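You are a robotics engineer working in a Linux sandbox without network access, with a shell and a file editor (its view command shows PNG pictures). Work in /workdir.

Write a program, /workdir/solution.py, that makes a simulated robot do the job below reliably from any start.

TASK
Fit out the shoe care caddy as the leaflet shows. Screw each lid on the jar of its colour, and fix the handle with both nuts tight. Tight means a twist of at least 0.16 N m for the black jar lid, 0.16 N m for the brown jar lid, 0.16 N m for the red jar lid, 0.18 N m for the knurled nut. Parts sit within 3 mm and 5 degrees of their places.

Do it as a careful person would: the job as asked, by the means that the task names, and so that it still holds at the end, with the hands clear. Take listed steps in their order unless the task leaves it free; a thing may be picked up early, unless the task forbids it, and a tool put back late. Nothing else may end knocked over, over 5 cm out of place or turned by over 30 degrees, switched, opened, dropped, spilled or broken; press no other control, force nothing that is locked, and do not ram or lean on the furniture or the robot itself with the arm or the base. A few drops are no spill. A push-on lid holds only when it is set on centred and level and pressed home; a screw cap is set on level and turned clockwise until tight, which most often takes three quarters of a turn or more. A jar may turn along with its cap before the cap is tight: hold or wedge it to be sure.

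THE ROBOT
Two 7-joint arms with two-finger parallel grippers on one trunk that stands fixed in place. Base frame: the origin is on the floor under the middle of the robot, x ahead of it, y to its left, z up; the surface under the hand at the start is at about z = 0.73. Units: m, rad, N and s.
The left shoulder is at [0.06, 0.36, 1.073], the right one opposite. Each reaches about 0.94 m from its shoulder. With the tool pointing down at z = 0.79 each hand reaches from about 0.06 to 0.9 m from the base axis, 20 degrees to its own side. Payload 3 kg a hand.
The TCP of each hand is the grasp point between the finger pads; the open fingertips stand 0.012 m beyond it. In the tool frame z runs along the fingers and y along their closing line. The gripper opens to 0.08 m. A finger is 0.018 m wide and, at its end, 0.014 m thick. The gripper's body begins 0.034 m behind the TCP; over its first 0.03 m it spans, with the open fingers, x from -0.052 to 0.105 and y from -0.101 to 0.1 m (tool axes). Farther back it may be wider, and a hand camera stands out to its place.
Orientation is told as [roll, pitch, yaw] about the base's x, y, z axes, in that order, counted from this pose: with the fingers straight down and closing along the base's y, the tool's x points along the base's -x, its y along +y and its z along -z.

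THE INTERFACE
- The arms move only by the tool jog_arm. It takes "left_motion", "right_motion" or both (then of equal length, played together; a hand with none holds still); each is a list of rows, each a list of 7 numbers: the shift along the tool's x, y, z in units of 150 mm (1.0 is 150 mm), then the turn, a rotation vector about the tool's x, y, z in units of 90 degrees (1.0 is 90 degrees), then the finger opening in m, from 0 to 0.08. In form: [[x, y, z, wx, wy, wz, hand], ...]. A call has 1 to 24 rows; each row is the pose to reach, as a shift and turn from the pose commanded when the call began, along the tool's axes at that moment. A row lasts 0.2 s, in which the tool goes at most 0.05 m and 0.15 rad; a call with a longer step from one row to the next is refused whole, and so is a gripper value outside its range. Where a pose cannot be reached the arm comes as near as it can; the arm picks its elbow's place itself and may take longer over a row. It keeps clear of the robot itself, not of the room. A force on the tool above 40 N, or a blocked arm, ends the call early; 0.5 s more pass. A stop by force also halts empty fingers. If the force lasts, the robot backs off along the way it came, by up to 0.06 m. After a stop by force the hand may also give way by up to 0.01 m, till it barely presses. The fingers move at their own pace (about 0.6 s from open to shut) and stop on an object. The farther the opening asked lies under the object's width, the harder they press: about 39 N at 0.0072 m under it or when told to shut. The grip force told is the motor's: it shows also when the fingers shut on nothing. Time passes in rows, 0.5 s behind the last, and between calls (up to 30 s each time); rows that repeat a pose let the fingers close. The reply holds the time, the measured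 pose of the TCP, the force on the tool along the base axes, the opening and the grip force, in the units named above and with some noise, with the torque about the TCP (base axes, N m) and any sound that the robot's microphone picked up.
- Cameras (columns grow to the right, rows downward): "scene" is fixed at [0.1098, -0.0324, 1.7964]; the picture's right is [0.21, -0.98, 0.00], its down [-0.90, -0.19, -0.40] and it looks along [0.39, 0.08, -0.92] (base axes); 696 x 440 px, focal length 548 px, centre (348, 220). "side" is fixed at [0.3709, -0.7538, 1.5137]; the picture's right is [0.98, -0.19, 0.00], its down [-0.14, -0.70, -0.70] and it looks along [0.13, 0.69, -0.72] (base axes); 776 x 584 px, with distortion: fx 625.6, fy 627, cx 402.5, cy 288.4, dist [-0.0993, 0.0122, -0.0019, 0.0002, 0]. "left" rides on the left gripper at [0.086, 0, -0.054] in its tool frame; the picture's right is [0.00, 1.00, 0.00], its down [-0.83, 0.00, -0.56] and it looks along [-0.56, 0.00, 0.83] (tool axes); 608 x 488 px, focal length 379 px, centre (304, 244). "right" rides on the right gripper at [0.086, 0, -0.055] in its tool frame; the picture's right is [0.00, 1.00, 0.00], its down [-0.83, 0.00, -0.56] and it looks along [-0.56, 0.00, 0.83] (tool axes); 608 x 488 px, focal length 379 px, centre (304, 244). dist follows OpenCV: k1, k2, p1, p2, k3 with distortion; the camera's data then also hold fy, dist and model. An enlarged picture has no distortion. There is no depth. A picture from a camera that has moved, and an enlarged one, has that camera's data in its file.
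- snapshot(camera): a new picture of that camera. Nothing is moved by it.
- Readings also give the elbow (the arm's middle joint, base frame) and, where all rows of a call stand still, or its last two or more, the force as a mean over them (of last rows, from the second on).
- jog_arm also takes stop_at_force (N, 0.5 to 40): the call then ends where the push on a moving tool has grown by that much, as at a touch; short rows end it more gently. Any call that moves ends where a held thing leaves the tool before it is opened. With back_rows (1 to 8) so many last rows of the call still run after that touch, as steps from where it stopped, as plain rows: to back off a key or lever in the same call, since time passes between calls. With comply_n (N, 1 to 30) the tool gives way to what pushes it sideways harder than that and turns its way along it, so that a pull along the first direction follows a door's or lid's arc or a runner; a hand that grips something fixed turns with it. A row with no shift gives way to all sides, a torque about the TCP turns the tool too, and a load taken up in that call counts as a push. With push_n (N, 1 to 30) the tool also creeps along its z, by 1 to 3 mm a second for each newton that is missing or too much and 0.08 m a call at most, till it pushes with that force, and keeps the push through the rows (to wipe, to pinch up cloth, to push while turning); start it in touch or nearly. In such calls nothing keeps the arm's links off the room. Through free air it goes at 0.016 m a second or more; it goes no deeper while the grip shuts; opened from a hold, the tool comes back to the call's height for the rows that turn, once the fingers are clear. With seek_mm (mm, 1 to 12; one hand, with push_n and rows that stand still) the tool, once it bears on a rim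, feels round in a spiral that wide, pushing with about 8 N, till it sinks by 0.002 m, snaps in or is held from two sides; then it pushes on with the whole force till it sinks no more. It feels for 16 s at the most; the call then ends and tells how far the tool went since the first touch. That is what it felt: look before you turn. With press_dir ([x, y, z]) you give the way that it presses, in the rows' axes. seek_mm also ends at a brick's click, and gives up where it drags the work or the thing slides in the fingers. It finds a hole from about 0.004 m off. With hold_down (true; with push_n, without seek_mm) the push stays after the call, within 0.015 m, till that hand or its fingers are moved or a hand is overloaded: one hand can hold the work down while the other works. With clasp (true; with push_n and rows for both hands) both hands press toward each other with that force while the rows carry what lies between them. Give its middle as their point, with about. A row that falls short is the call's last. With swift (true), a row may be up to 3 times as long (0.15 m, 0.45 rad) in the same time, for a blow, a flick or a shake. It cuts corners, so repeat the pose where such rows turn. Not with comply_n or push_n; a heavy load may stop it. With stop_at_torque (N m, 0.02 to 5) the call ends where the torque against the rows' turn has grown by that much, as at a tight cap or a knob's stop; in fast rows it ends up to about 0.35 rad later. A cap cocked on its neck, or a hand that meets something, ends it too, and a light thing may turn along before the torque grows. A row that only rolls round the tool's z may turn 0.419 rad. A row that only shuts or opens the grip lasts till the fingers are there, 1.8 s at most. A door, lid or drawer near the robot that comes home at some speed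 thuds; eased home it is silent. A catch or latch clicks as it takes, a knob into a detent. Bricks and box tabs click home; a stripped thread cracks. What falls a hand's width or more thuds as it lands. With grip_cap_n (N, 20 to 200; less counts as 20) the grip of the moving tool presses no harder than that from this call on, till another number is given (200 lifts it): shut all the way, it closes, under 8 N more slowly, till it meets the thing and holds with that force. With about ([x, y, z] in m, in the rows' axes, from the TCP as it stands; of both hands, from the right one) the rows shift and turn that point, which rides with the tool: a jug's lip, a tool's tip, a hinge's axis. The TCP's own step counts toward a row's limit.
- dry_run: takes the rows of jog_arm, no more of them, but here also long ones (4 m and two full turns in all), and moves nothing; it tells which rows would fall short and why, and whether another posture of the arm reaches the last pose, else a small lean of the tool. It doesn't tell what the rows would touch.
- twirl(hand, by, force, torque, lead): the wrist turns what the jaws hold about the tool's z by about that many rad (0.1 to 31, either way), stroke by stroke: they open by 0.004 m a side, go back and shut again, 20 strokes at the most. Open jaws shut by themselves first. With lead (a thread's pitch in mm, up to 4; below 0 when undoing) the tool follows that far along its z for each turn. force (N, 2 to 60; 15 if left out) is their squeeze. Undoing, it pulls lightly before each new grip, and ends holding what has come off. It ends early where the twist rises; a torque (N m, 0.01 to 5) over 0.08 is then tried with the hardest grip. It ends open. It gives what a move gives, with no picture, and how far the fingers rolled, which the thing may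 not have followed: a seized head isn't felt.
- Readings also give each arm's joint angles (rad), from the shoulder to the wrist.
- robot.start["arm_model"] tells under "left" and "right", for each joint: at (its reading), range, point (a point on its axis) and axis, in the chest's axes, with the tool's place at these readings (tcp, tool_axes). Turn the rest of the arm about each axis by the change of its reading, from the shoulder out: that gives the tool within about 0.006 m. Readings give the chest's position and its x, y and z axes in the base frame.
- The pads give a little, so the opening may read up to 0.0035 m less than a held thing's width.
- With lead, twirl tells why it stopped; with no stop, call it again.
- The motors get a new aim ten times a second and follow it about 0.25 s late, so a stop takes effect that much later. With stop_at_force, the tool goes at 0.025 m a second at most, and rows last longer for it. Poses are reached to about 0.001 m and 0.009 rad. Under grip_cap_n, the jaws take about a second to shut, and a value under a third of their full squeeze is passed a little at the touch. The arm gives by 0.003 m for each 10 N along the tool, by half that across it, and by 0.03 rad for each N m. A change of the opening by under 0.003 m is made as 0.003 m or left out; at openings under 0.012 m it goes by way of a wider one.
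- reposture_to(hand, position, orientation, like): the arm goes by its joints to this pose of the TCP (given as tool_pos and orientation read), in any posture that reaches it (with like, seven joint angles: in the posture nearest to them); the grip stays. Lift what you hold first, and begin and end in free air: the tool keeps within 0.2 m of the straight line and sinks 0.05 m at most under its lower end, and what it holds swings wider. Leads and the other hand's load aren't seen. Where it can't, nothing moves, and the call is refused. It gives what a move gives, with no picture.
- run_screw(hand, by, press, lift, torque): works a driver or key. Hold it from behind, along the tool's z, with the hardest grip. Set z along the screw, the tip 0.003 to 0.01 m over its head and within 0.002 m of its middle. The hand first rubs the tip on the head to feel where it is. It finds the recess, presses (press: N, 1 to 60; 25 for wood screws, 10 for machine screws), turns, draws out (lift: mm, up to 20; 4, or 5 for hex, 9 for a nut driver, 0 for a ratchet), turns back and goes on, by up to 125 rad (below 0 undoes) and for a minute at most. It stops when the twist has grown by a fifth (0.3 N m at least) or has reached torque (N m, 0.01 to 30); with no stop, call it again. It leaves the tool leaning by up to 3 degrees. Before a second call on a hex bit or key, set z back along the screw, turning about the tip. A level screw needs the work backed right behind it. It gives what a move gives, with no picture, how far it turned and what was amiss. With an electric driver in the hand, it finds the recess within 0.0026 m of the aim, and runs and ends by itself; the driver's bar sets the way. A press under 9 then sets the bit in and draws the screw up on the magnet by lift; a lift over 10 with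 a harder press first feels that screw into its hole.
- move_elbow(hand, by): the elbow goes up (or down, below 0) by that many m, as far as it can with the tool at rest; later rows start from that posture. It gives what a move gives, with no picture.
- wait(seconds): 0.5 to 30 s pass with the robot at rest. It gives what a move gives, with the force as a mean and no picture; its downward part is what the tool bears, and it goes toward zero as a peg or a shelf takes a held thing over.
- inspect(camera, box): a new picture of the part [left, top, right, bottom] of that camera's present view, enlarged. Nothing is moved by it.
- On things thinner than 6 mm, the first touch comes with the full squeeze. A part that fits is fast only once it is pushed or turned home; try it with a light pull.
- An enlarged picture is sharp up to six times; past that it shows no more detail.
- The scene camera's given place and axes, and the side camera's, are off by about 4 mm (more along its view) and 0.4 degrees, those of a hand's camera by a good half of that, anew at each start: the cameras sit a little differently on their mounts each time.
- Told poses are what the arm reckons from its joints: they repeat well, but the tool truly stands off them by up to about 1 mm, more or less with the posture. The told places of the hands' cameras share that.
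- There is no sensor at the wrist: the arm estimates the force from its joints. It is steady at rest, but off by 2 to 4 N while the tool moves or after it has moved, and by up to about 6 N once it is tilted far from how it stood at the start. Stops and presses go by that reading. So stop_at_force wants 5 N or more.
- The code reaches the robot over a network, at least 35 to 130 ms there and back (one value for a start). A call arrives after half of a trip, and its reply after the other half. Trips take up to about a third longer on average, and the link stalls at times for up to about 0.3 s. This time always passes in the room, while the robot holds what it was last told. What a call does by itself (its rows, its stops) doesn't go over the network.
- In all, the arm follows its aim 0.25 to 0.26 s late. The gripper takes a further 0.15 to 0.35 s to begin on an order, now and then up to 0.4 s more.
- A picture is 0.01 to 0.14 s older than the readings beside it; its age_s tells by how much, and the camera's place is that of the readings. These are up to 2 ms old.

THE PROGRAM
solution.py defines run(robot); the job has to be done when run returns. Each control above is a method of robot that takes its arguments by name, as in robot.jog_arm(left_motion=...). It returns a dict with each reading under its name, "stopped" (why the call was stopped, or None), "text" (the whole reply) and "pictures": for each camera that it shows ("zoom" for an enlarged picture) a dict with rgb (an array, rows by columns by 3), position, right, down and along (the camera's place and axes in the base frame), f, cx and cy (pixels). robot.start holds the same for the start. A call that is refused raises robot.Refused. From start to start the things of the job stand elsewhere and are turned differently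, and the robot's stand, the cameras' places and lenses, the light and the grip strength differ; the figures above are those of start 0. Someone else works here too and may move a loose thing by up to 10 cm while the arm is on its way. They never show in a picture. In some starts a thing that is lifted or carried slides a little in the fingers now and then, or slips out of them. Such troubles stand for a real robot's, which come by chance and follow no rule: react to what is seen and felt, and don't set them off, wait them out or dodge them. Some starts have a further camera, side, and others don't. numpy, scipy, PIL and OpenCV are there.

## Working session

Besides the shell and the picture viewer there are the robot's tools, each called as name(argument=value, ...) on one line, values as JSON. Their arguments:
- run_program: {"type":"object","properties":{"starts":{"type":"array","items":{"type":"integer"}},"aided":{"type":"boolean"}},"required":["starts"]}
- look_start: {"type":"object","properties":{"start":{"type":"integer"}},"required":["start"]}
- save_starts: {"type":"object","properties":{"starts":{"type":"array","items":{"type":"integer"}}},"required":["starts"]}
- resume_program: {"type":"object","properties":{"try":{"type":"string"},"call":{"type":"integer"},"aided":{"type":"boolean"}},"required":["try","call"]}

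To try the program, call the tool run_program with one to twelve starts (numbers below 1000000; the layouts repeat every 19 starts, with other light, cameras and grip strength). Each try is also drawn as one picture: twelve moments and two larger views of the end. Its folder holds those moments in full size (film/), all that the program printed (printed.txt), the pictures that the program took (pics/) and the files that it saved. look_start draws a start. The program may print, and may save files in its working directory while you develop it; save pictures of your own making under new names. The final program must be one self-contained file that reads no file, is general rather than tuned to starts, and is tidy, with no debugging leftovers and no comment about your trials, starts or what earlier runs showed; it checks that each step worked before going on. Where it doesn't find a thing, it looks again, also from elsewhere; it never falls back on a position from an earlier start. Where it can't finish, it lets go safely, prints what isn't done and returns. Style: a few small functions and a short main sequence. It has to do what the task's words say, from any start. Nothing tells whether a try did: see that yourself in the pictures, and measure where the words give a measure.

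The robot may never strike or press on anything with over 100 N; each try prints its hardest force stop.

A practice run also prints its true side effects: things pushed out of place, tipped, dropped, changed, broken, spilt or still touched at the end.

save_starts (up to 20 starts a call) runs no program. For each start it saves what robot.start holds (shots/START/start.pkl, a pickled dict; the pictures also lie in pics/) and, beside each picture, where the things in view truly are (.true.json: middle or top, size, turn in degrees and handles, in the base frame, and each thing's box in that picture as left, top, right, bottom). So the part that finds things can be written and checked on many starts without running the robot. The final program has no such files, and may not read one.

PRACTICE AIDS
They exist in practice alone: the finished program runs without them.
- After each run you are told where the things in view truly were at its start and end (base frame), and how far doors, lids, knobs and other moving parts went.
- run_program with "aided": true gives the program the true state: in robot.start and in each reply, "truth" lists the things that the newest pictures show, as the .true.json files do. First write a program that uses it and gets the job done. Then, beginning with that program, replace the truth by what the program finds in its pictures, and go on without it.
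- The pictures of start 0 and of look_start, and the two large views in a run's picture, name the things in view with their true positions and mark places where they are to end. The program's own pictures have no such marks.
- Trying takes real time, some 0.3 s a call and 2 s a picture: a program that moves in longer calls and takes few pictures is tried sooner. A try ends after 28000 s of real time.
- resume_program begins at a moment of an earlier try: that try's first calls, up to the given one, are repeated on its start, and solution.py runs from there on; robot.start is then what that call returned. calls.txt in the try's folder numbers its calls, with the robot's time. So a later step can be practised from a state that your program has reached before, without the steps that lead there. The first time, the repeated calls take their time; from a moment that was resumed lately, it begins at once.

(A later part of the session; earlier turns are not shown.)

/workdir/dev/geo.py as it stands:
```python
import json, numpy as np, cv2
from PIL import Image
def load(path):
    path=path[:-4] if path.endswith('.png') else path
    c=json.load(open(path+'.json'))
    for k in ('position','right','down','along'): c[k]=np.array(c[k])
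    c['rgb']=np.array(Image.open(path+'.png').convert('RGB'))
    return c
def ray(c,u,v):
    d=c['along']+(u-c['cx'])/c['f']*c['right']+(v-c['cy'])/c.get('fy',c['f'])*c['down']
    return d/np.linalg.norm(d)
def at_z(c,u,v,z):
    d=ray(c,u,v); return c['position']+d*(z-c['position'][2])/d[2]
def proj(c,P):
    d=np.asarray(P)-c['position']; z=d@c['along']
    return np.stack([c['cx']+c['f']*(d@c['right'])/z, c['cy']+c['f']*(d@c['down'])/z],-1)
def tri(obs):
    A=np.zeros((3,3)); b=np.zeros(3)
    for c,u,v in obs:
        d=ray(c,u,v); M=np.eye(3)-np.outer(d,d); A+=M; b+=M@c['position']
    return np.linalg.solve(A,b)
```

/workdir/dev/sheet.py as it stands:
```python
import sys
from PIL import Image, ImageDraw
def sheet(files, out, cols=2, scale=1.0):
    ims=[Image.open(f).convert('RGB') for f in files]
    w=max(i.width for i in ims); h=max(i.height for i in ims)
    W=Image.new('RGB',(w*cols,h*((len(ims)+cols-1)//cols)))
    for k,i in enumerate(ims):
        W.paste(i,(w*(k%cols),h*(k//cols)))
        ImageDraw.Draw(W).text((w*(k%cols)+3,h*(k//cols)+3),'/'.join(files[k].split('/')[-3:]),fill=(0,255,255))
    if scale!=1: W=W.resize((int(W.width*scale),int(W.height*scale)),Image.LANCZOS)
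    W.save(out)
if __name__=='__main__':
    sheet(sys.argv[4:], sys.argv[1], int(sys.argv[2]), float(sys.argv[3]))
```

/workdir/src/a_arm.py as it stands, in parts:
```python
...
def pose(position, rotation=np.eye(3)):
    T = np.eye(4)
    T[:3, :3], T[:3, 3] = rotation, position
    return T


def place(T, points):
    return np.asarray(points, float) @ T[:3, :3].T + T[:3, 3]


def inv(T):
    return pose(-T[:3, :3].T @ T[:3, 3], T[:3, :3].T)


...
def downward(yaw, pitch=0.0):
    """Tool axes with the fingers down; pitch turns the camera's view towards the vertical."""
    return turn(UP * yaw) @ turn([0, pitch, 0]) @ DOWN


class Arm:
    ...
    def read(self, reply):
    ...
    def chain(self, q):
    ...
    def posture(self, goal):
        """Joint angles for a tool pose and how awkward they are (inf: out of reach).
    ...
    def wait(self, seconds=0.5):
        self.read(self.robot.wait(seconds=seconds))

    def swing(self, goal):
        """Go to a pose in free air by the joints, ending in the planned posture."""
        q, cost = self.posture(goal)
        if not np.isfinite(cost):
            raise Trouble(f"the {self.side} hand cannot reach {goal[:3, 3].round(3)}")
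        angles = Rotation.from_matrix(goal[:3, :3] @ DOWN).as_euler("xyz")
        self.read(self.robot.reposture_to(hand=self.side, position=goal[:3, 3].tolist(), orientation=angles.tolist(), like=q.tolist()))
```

View /workdir/runs/006_start7/film.png

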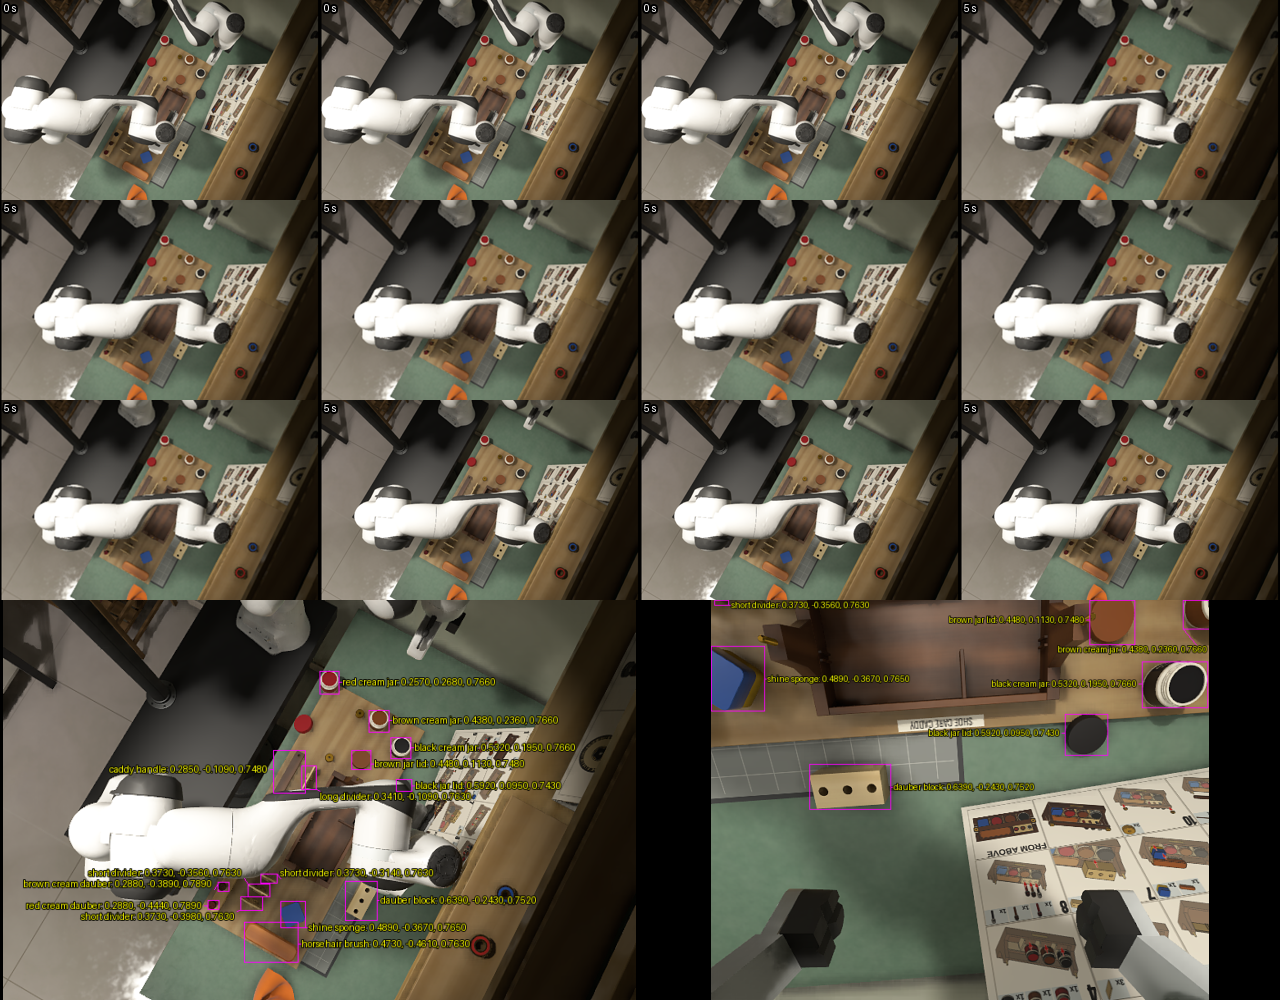

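```bash
cd /workdir && python3 - <<'EOF'
import sys; sys.path.insert(0,'dev')
from geo import *
import glob,pickle
c=load(glob.glob('runs/006_start7/pics/004*png')[0]); print(c['position'],c['along'])
for s in range(19):
    d=pickle.load(open(f'shots/{s}/start.pkl','rb'))
    t=json.load(open(glob.glob(f'shots/{s}/pics/*scene.true.json')[0]))
    print(s,[(k,np.round(v['position'],2).tolist()) for k,v in d['pictures'].items() if k in('scene','side')],end=' | ' if s%2==0 else '\n')
EOF
python3 dev/sheet.py pics/a.png 3 0.9 shots/{6,7,16,5,9,10}/pics/000_scene.png
```

```text
Traceback (most recent call last):
  File "<stdin>", line 4, in <module>
IndexError: list index out of range
```

View /workdir/pics/a.png

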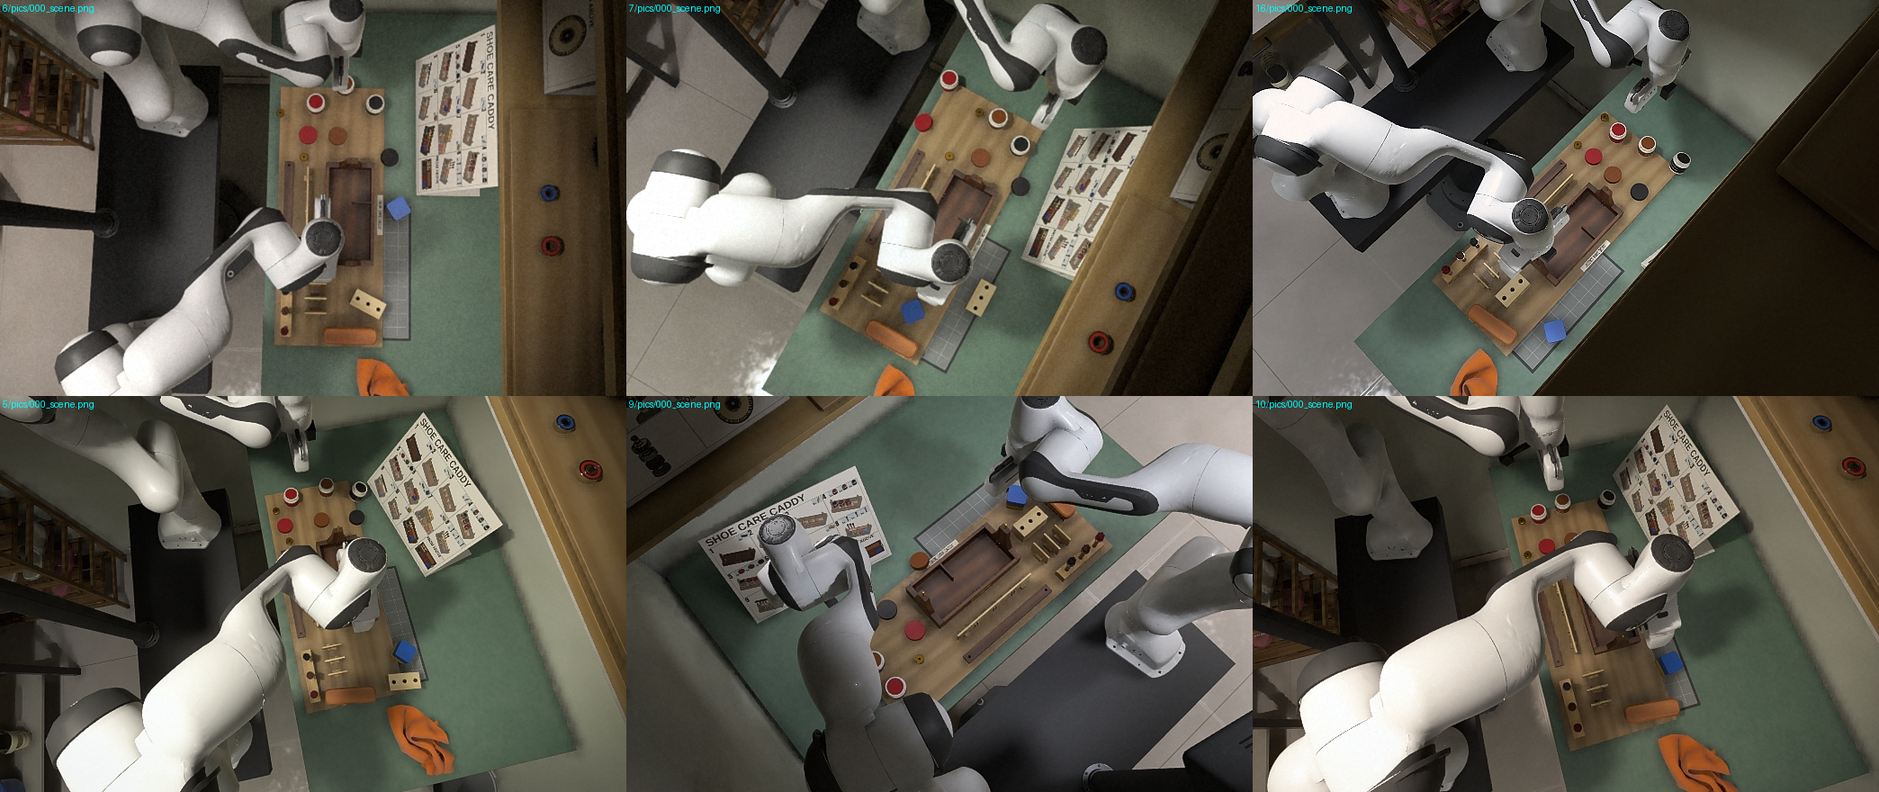

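```bash
cd /workdir && python3 - <<'EOF'
import sys; sys.path.insert(0,'dev')
from geo import *
import glob,pickle
ld={6:.441,7:.341,16:None,5:.391,9:.341,10:None}
txt=open('truth_all.txt').read().split('--- ')[1:]
for t in txt:
    s=int(t.split()[0]); l=[x for x in t.split('\n') if 'long divider' in x]
    if l: ld[s]=float(l[0].split('[')[1].split(',')[0])
for s,(u,v) in {6:(501,200),7:(1090-626,243),16:(1680-1252,243),5:(540,500-396),10:(1770-1252,500-396),9:(720-626,480-396)}.items():
    c=load(f'shots/{s}/pics/000_scene'); cx=ld[s]+.127
    print(s,c['position'].round(2),[ (z,round(at_z(c,u/.9,v/.9,z)[0]-cx,3)) for z in (1.1,1.2,1.3,1.4,1.5,1.7)])
EOF
ls runs/006_start7 runs/006_start7/pics
```

```text
6 [ 0.47 -0.05  2.24] [(1.1, np.float64(0.329)), (1.2, np.float64(0.291)), (1.3, np.float64(0.253)), (1.4, np.float64(0.215)), (1.5, np.float64(0.177)), (1.7, np.float64(0.102))]
7 [ 0.47 -0.2   2.22] [(1.1, np.float64(0.288)), (1.2, np.float64(0.263)), (1.3, np.float64(0.237)), (1.4, np.float64(0.212)), (1.5, np.float64(0.186)), (1.7, np.float64(0.135))]
16 [ 0.85 -0.29  2.2 ] [(1.1, np.float64(0.245)), (1.2, np.float64(0.243)), (1.3, np.float64(0.242)), (1.4, np.float64(0.24)), (1.5, np.float64(0.239)), (1.7, np.float64(0.236))]
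5 [ 0.34 -0.26  1.82] [(1.1, np.float64(0.46)), (1.2, np.float64(0.372)), (1.3, np.float64(0.283)), (1.4, np.float64(0.195)), (1.5, np.float64(0.106)), (1.7, np.float64(-0.071))]
10 [ 0.42 -0.38  1.81] [(1.1, np.float64(0.395)), (1.2, np.float64(0.31)), (1.3, np.float64(0.226)), (1.4, np.float64(0.141)), (1.5, np.float64(0.057)), (1.7, np.float64(-0.112))]
9 [0.1  0.29 2.19] [(1.1, np.float64(0.456)), (1.2, np.float64(0.381)), (1.3, np.float64(0.306)), (1.4, np.float64(0.23)), (1.5, np.float64(0.155)), (1.7, np.float64(0.004))]
runs/006_start7:
calls.txt
film
film.png
pics
printed.txt
solution.py

runs/006_start7/pics:
000_left.json
000_left.png
000_right.json
000_right.png
000_scene.json
000_scene.png
000_side.json
000_side.png
005_right.json
005_right.png
```

```bash
cd /workdir && python3 - <<'EOF'
import sys; sys.path.insert(0,'dev')
from geo import *
import pickle
exec(open('src/a_arm.py').read())
np.set_printoptions(precision=3,suppress=True,linewidth=150)
c=load('runs/006_start7/pics/005_right')
Tc=pose(c['position'],np.stack([c['right'],c['down'],c['along']],1))
M=pose([.086,0,-.0547],np.array([[0,1,0],[-.8266,0,-.5628],[-.5628,0,.8266]]).T)
T=Tc@inv(M); print(T)
class Rb: start=pickle.load(open('shots/7/start.pkl','rb'))
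A=Arm(Rb,'right'); q,cost=A.posture(T); _,p,a=A.chain(q); print(q,cost); print(p); print(place(inv(T),p))
print(A.range); print(Rb.start['right_joint angles'],Rb.start['text'][:1500])
EOF
python3 dev/sheet.py pics/a.png 2 1 runs/006_start7/pics/000_side.png shots/0/pics/000_side.png runs/006_start7/film/$(ls runs/006_start7/film | tail -1) shots/11/pics/000_scene.png
```

```text
[[-0.964  0.067 -0.257  0.591]
 [ 0.055  0.997  0.051 -0.097]
 [ 0.26   0.035 -0.965  1.11 ]
 [ 0.     0.     0.     1.   ]]
[0.406 0.253 0.004 1.605 0.15  1.504 0.446] 0.07845369568337196
[[ 0.06  -0.36   1.073]
 [ 0.06  -0.36   1.073]
 [ 0.133 -0.329  1.379]
 [ 0.206 -0.297  1.358]
 [ 0.565 -0.141  1.329]
 [ 0.565 -0.141  1.329]
 [ 0.617 -0.102  1.206]]
[[ 0.488 -0.299  0.158]
 [ 0.488 -0.299  0.158]
 [ 0.499 -0.253 -0.154]
 [ 0.425 -0.217 -0.151]
 [ 0.079 -0.038 -0.207]
 [ 0.079 -0.038 -0.207]
 [ 0.     0.    -0.1  ]]
[[-2.862  2.862]
 [-1.728  1.728]
 [-2.862  2.862]
 [ 0.105  3.037]
 [-2.862  2.862]
 [-0.576  3.124]
 [-3.648  2.077]]
[0.253, -0.185, 0.094, 2.386, 0.023, 0.939, 0.335] clock: 0.0
left_tool_pos: [0.5335, 0.2587, 1.0642]
left_orientation: [0.0, 0.0, 0.0]
left_force: [0.0, 0.0, 0.0]
left_wrist_torque: [0.0, 0.0, 0.0]
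left_opening: 0.0799
left_finger_force: 0.1
left_joint angles: [0.108, -0.18, 0.099, 2.292, 0.021, 1.028, 0.195]
left_elbow: [0.0831, 0.349, 1.3989]
right_tool_pos: [0.502, -0.1988, 1.0318]
right_orientation: [0.002, 0.0, -0.002]
right_force: [0.0, 0.0, 0.0]
right_wrist_torque: [0.0, 0.0, 0.0]
right_opening: 0.0799
right_finger_force: 0.2
right_joint angles: [0.253, -0.185, 0.094, 2.386, 0.023, 0.939, 0.335]
right_elbow: [0.0799, -0.3469, 1.3992]
chest position: [-0.0, 0.0001, 1.0731]
chest axes: [[1.0, 0.0, 0.0], [0.0, 1.0, 0.0], [0.0, 0.0, 1.0]]
```

View /workdir/pics/a.png

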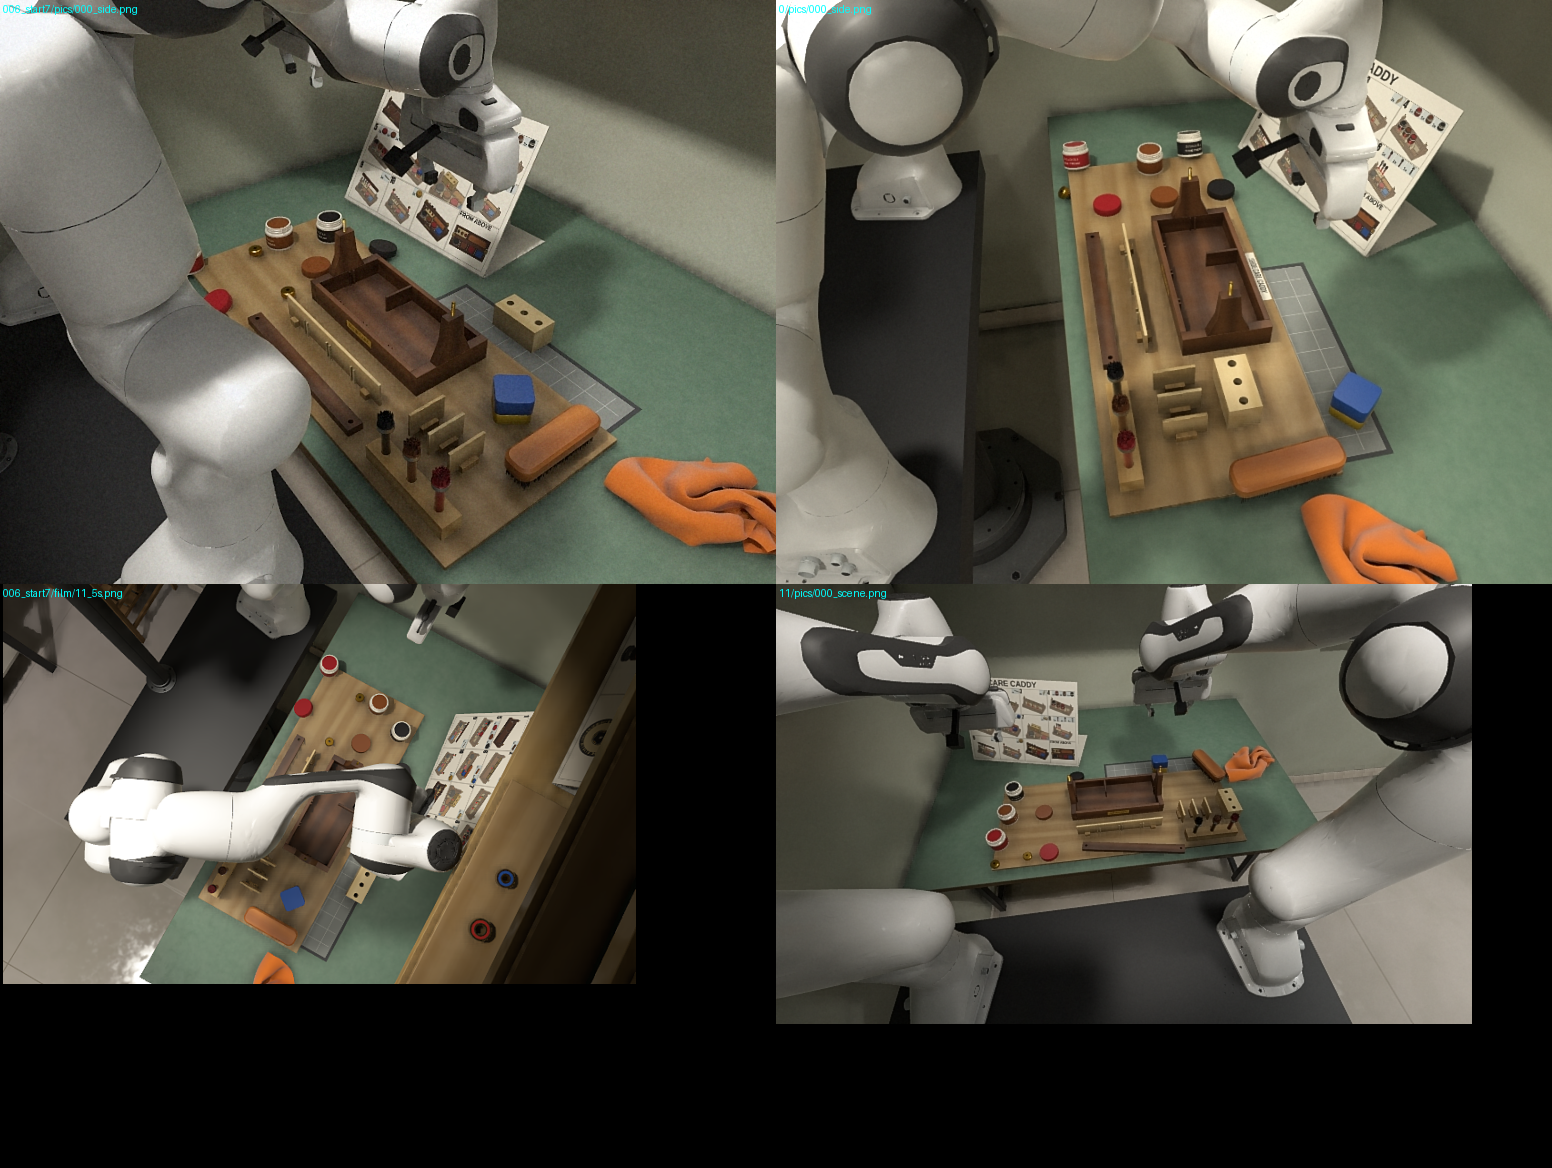

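```bash
cd /workdir && cat > dev/tail_survey.py <<'EOF'
CAM=np.array([0.086,0,-0.0547])
def run(robot):
    import pickle
    log=[]
    L, R = Arm(robot,'left'), Arm(robot,'right')
    def snap(A,tag,box=None):
        r=robot.inspect(camera=A.side,box=box) if box else robot.snapshot(camera=A.side)
        c=dict(r['pictures']['zoom' if box else A.side]); c['rgb']=cv2.imencode('.png',c['rgb'])[1]
        log.append((A.side,tag,c,A.T.copy(),A.q.copy(),A.opening,r.get('truth'))); return c
    def go(A,T):
        A.swing(T)
        if A.reply['stopped']: print('STOP',A.side,T[:3,3],A.reply['stopped'])
        A.wait(0.7)
    def eye(A,p,yaw=0,pitch=0.3):
        Rm=downward(yaw,pitch); go(A,pose(np.array(p)-Rm@CAM,Rm))
    L.swing(pose([0.42,0.33,1.12],downward(0)))
    eye(R,[0.42,-0.02,1.22]); snap(R,'first')
    ld = [t for t in log[-1][-1] if t['name']=='long divider'][0]['centre']
    x,y = ld[0]+0.127,ld[1]
    for A,s in ((R,1),(L,-1)):
        for dx,dy,z,yaw,pitch in ((-.04,0,.97,0,0),(-.03,0,.97,1.2*s,0),(-.03,0,.97,-1.0*s,0),(-0.01,0,.95,0,.55),(0.0,0,1.0,2.4*s,0.1)):
            go(A,pose([x+dx,y+dy,z],downward(yaw,pitch))); snap(A,'caddy')
        if A is R:
            eye(A,[x-0.03,y+0.12,1.08],0,-0.1); snap(A,'leaflet',[204,170,404,330])
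            if abs(x-.568)+abs(y+.009)<.01:
                for z in (1.0,1.15): go(A,pose([x-0.0,y-0.1,z],downward(0,-0.95))); snap(A,'shelf')
        eye(A,[x-0.12,y-s*0.05,1.2]); snap(A,'survey')
        eye(A,[x-0.15,y-s*0.28,1.2],0,.4); snap(A,'survey')
        eye(A,[x-0.04,y-s*0.25,1.2]); snap(A,'survey')
        A.swing(pose([0.42,-s*0.33,1.12],downward(0)))
    pickle.dump(log,open('survey.pkl','wb'))
    print([t['name'] for t in log[-1][-1]][-5:], len(log[-1][-1]))
EOF
cat src/a_arm.py dev/tail_survey.py > solution.py
```

```text
(no output)
```

run_program(starts=[0], aided=true)

```text
start 0: the program crashed; ended at 31 s after 22 calls; force stops 0; side effects: none; picture: runs/007_start0/film.png
truly, at the start (base frame, m): long divider middle [0.441, -0.009, 0.763], turned -90.0 degrees; short divider middle [0.473, -0.214, 0.763], turned -90.0 degrees; short divider middle [0.473, -0.256, 0.763], turned -90.0 degrees; short divider middle [0.473, -0.298, 0.763], turned -90.0 degrees; black cream jar middle [0.621, 0.393, 0.763], turned 10.0 degrees; black cream dauber middle [0.388, -0.234, 0.789], turned -90.0 degrees; brown cream jar middle [0.527, 0.347, 0.766], turned -124.0 degrees; brown cream dauber middle [0.388, -0.289, 0.789], turned -90.0 degrees; red cream jar middle [0.375, 0.398, 0.762], turned -29.0 degrees; red cream dauber middle [0.388, -0.344, 0.789], turned -90.0 degrees; dauber block middle [0.558, -0.254, 0.763], turned -90.0 degrees; shine sponge middle [0.724, -0.301, 0.754], turned 131.0 degrees; horsehair brush middle [0.591, -0.391, 0.763], turned -175.0 degrees; caddy handle middle [0.385, -0.009, 0.748], turned -90.0 degrees; black jar lid middle [0.655, 0.239, 0.748], turned -113.0 degrees; brown jar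 lid middle [0.538, 0.236, 0.748], turned -90.0 degrees
truly, at the end (base frame, m): long divider middle [0.441, -0.009, 0.763], turned -90.0 degrees; short divider middle [0.473, -0.214, 0.763], turned -90.0 degrees; short divider middle [0.473, -0.256, 0.763], turned -90.0 degrees; short divider middle [0.473, -0.298, 0.763], turned -90.0 degrees; black cream jar middle [0.621, 0.393, 0.763], turned 10.0 degrees; black cream dauber middle [0.388, -0.234, 0.789], turned -90.0 degrees; brown cream jar middle [0.527, 0.347, 0.766], turned -124.0 degrees; brown cream dauber middle [0.388, -0.289, 0.789], turned -90.0 degrees; red cream jar middle [0.375, 0.398, 0.762], turned -29.0 degrees; red cream dauber middle [0.388, -0.344, 0.789], turned -90.0 degrees; dauber block middle [0.558, -0.254, 0.763], turned -90.0 degrees; shine sponge middle [0.724, -0.301, 0.754], turned 131.0 degrees; horsehair brush middle [0.591, -0.391, 0.763], turned -175.0 degrees; caddy handle middle [0.385, -0.009, 0.748], turned -90.0 degrees; black jar lid middle [0.655, 0.239, 0.748], turned -113.0 degrees; brown jar lid middle [0.538, 0.236, 0.748], turned -90.0 degrees
Traceback (most recent call last):
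  File "solution.py", line 163, in run
    for z in (1.0,1.15): go(A,pose([x-0.0,y-0.1,z],downward(0,-0.95))); snap(A,'shelf')
                         ~~^^^^^^^^^^^^^^^^^^^^^^^^^^^^^^^^^^^^^^^^^^^
  File "solution.py", line 148, in go
    A.swing(T)
    ~~~~~~~^^^
  File "solution.py", line 135, in swing
    raise Trouble(f"the {self.side} hand cannot reach {goal[:3, 3].round(3)}")
<run_path>.Trouble: the right hand cannot reach [ 0.568 -0.109  1.   ]
```

```bash
cd /workdir && python3 - <<'EOF'
import pickle
exec(open('src/a_arm.py').read())
np.set_printoptions(precision=3,suppress=True,linewidth=150)
class Rb: start=pickle.load(open('shots/0/start.pkl','rb'))
A=Arm(Rb,'right')
for p,pitch in (((.66,-.1,1.15),-.8),((.66,-.1,1.25),-.9),((.68,-.1,1.1),-.9),((.62,-.05,1.25),-.9),((.62,.0,1.15),-.8)):
    print(p,pitch,*A.posture(pose(p,downward(0,pitch))))
A=Arm(Rb,'left')
for p,pitch in (((.5,.35,1.0),-.5),((.5,.35,1.1),-.5)):
    print(p,pitch,*A.posture(pose(p,downward(1.57,pitch))))
EOF
sed -i 's/for z in (1.0,1.15): go(A,pose(\[x-0.0,y-0.1,z\],downward(0,-0.95)))/for p,pt in (((.66,-.1,1.15),-.8),((.62,-.05,1.25),-.9),((.62,.0,1.15),-.8)): go(A,pose(p,downward(0,pt)))/' dev/tail_survey.py; cat src/a_arm.py dev/tail_survey.py > solution.py
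```

```text
(0.66, -0.1, 1.15) -0.8 [ 0.413  0.015 -0.005  2.088 -0.82   0.4    1.071] 0.41026075257881406
(0.66, -0.1, 1.25) -0.9 [ 0.406 -0.073  0.023  1.994 -0.762  0.489  0.979] 0.3821953457097339
(0.68, -0.1, 1.1) -0.9 [ 0.407  0.131 -0.046  2.053 -1.257  0.291  1.48 ] 0.6309329435065535
(0.62, -0.05, 1.25) -0.9 [ 0.519 -0.104  0.033  2.008 -0.835  0.583  1.112] 0.4188927713283797
(0.62, 0.0, 1.15) -0.8 [ 0.627  0.064 -0.014  1.998 -0.884  0.561  1.257] 0.44300875977237
(0.5, 0.35, 1.0) -0.5 [-0.682 -0.257  0.852  2.484 -0.377  0.94   1.957] 1.1478057902615102
(0.5, 0.35, 1.1) -0.5 [ 0.073 -0.295  0.13   2.338 -0.48   1.239  1.957] 0.5236329900445038
```

run_program(starts=[0], aided=true)

```text
start 0: the program ran to its end; ended at 90 s after 66 calls; force stops 0; side effects: none; picture: runs/008_start0/film.png
truly, at the start (base frame, m): long divider middle [0.441, -0.009, 0.763], turned -90.0 degrees; short divider middle [0.473, -0.214, 0.763], turned -90.0 degrees; short divider middle [0.473, -0.256, 0.763], turned -90.0 degrees; short divider middle [0.473, -0.298, 0.763], turned -90.0 degrees; black cream jar middle [0.621, 0.393, 0.763], turned 10.0 degrees; black cream dauber middle [0.388, -0.234, 0.789], turned -90.0 degrees; brown cream jar middle [0.527, 0.347, 0.766], turned -124.0 degrees; brown cream dauber middle [0.388, -0.289, 0.789], turned -90.0 degrees; red cream jar middle [0.375, 0.398, 0.762], turned -29.0 degrees; red cream dauber middle [0.388, -0.344, 0.789], turned -90.0 degrees; dauber block middle [0.558, -0.254, 0.763], turned -90.0 degrees; shine sponge middle [0.724, -0.301, 0.754], turned 131.0 degrees; horsehair brush middle [0.591, -0.391, 0.763], turned -175.0 degrees; caddy handle middle [0.385,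 -0.009, 0.748], turned -90.0 degrees; black jar lid middle [0.655, 0.239, 0.748], turned -113.0 degrees; brown jar lid middle [0.538, 0.236, 0.748], turned -90.0 degrees
truly, at the end (base frame, m): long divider middle [0.441, -0.009, 0.763], turned -90.0 degrees; short divider middle [0.473, -0.214, 0.763], turned -90.0 degrees; short divider middle [0.473, -0.256, 0.763], turned -90.0 degrees; short divider middle [0.473, -0.298, 0.763], turned -90.0 degrees; black cream jar middle [0.621, 0.393, 0.763], turned 10.0 degrees; black cream dauber middle [0.388, -0.234, 0.789], turned -90.0 degrees; brown cream jar middle [0.527, 0.347, 0.766], turned -124.0 degrees; brown cream dauber middle [0.388, -0.289, 0.789], turned -90.0 degrees; red cream jar middle [0.375, 0.398, 0.762], turned -29.0 degrees; red cream dauber middle [0.388, -0.344, 0.789], turned -90.0 degrees; dauber block middle [0.558, -0.254, 0.763], turned -90.0 degrees; shine sponge middle [0.724, -0.301, 0.754], turned 131.0 degrees; horsehair brush middle [0.591, -0.391, 0.763], turned -175.0 degrees; caddy handle middle [0.385, -0.009, 0.748], turned -90.0 degrees; black jar lid middle [0.655, 0.239, 0.748], turned -113.0 degrees; brown jar lid middle [0.538, 0.236, 0.748], turned -90.0 degrees
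['shine sponge', 'horsehair brush', 'caddy handle', 'black jar lid', 'brown jar lid'] 16
```

```bash
cd /workdir && python3 dev/sheet.py pics/a.png 5 0.6 $(ls runs/008_start0/pics/*.png | grep -v '/000_'); ls runs/008_start0/pics/*.png | grep -v '/000_' | xargs -n1 basename | tr '\n' ' '
```

```text
004_right.png 008_right.png 012_right.png 016_right.png 019_right.png 023_right.png 027_zoom.png 030_right.png 034_right.png 037_right.png 041_right.png 044_right.png 048_right.png 053_left.png 057_left.png 061_left.png 064_left.png 068_left.png 072_left.png 075_left.png 079_left.png 
```

View /workdir/pics/a.png

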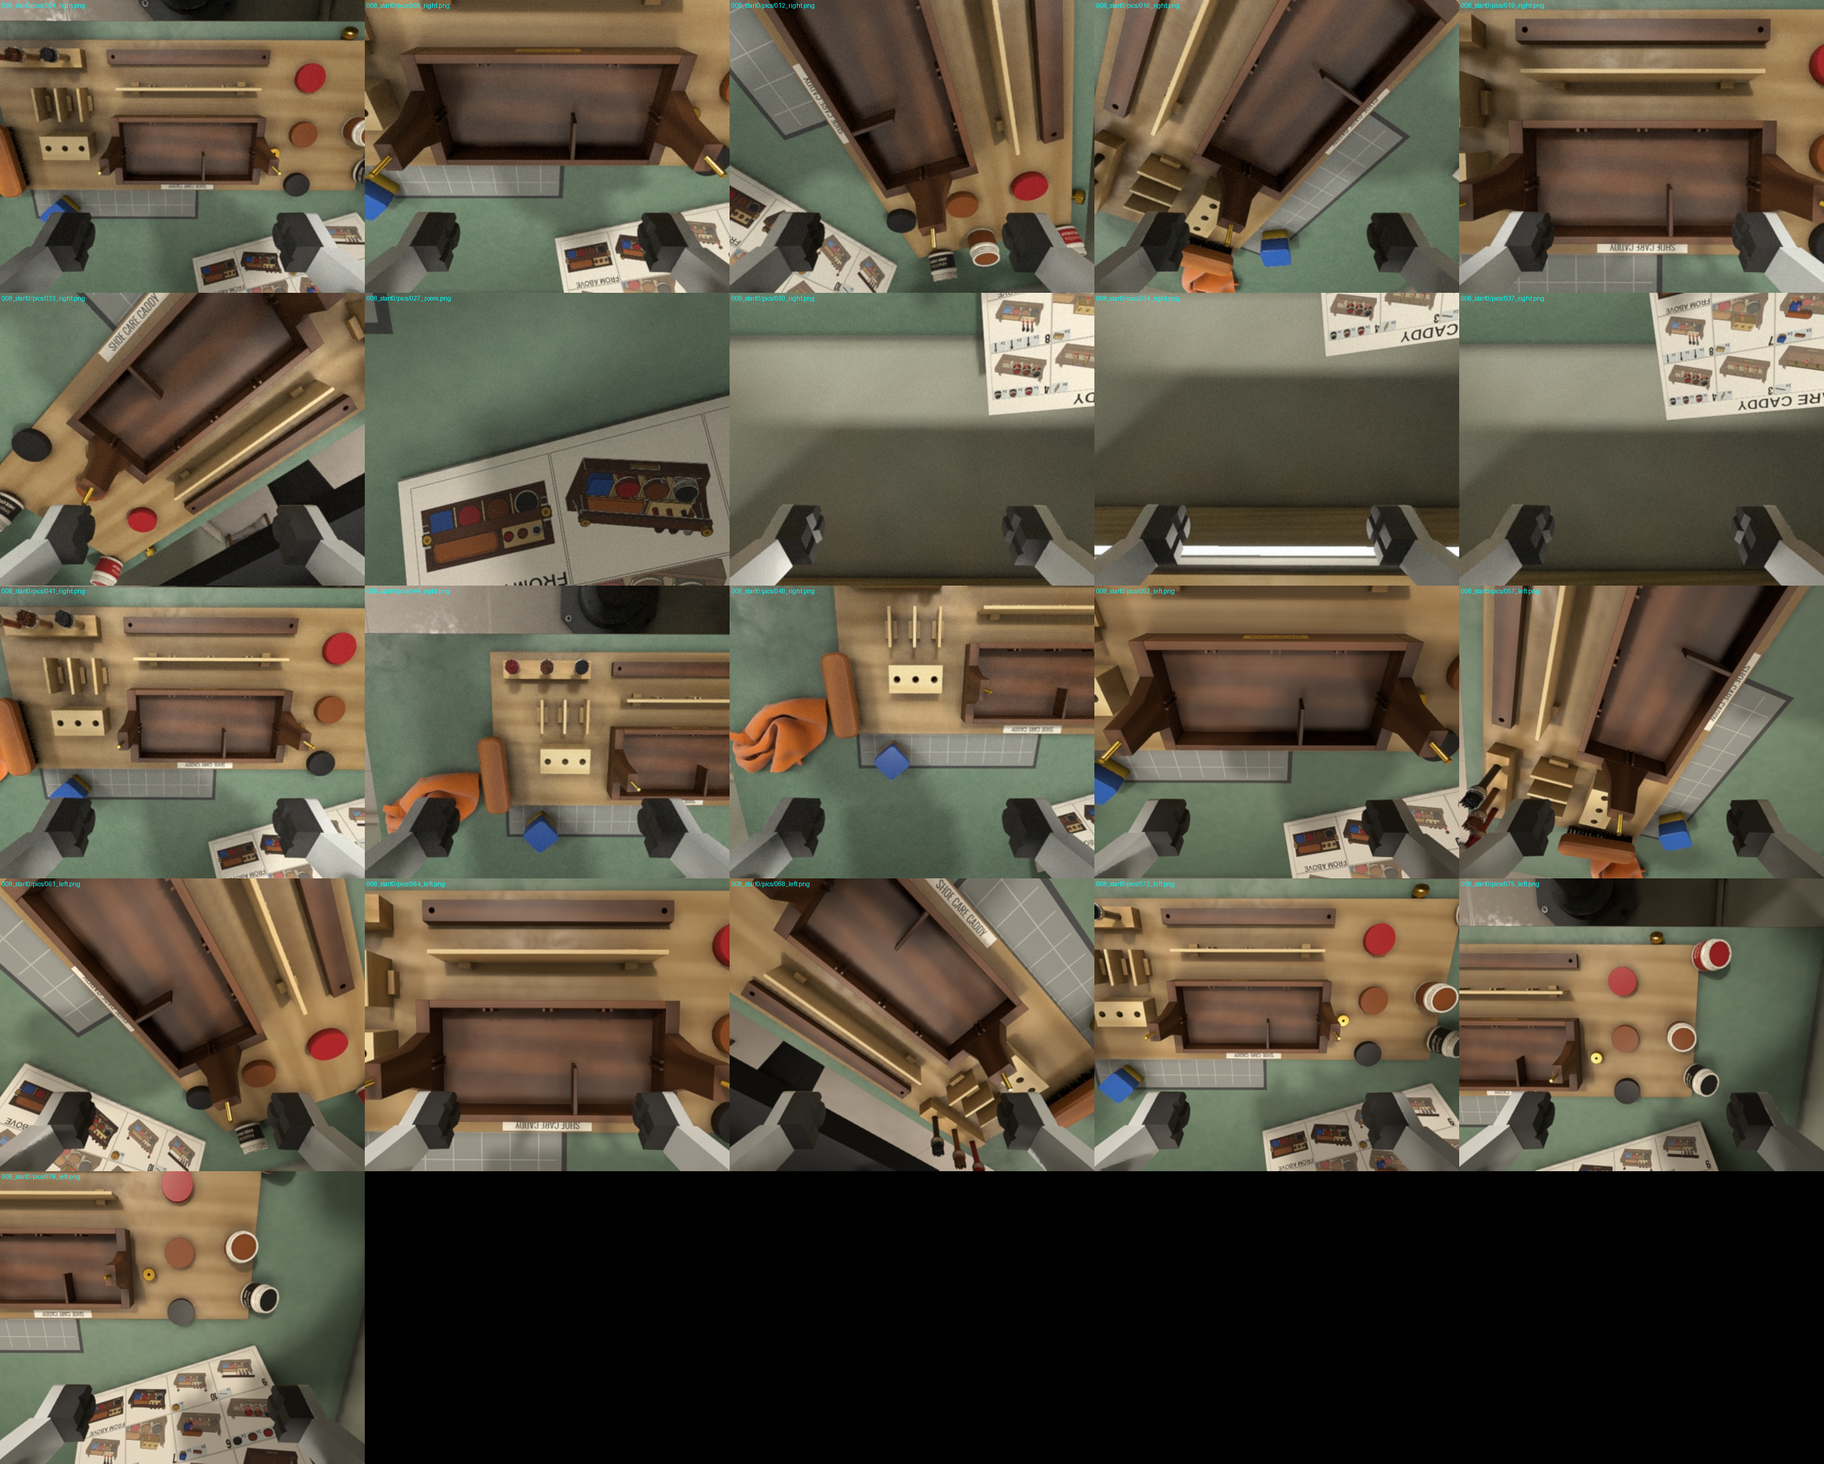

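```bash
cd /workdir && python3 - <<'EOF'
import sys; sys.path.insert(0,'dev')
from geo import *
np.set_printoptions(precision=3,suppress=True)
for f,vs in (('034',(357,420,440,470,487)),('030',(70,478)),('037',(84,466))):
    c=load(f'runs/008_start0/pics/{f}_right'); print(f,c['position'])
    for v in vs:
        d=ray(c,304,v); print('  ',v,[(x,round(float(c['position'][2]+d[2]/d[0]*(.568+x-c['position'][0])),3)) for x in (.24,.3,.4,.57)])
c=load('runs/008_start0/pics/075_left'); print(at_z(c,585,130,.73)-[.568,-.009,0], at_z(c,300,80,.73)-[.568,-.009,0])
EOF
sed -i '/abs(x-.568)/,+1d' dev/tail_survey.py; cat src/a_arm.py dev/tail_survey.py > solution.py; python3 -c "import ast;ast.parse(open('/workdir/solution.py').read())"; tail -14 solution.py
```

```text
034 [ 0.525 -0.05   1.217]
   357 [(0.24, 1.279), (0.3, 1.292), (0.4, 1.314), (0.57, 1.351)]
   420 [(0.24, 1.324), (0.3, 1.346), (0.4, 1.384), (0.57, 1.447)]
   440 [(0.24, 1.338), (0.3, 1.363), (0.4, 1.405), (0.57, 1.478)]
   470 [(0.24, 1.358), (0.3, 1.388), (0.4, 1.438), (0.57, 1.523)]
   487 [(0.24, 1.37), (0.3, 1.402), (0.4, 1.456), (0.57, 1.548)]
030 [ 0.561 -0.1    1.127]
   70 [(0.24, 0.956), (0.3, 0.915), (0.4, 0.845), (0.57, 0.727)]
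   478 [(0.24, 1.225), (0.3, 1.248), (0.4, 1.288), (0.57, 1.355)]
037 [ 0.521 -0.     1.126]
   84 [(0.24, 0.941), (0.3, 0.903), (0.4, 0.838), (0.57, 0.728)]
   466 [(0.24, 1.233), (0.3, 1.255), (0.4, 1.292), (0.57, 1.355)]
[-0.194  0.613  0.73 ] [-0.249  0.273  0.73 ]
    eye(R,[0.42,-0.02,1.22]); snap(R,'first')
    ld = [t for t in log[-1][-1] if t['name']=='long divider'][0]['centre']
    x,y = ld[0]+0.127,ld[1]
    for A,s in ((R,1),(L,-1)):
        for dx,dy,z,yaw,pitch in ((-.04,0,.97,0,0),(-.03,0,.97,1.2*s,0),(-.03,0,.97,-1.0*s,0),(-0.01,0,.95,0,.55),(0.0,0,1.0,2.4*s,0.1)):
            go(A,pose([x+dx,y+dy,z],downward(yaw,pitch))); snap(A,'caddy')
        if A is R:
            eye(A,[x-0.03,y+0.12,1.08],0,-0.1); snap(A,'leaflet',[204,170,404,330])
        eye(A,[x-0.12,y-s*0.05,1.2]); snap(A,'survey')
        eye(A,[x-0.15,y-s*0.28,1.2],0,.4); snap(A,'survey')
        eye(A,[x-0.04,y-s*0.25,1.2]); snap(A,'survey')
        A.swing(pose([0.42,-s*0.33,1.12],downward(0)))
    pickle.dump(log,open('survey.pkl','wb'))
    print([t['name'] for t in log[-1][-1]][-5:], len(log[-1][-1]))
```

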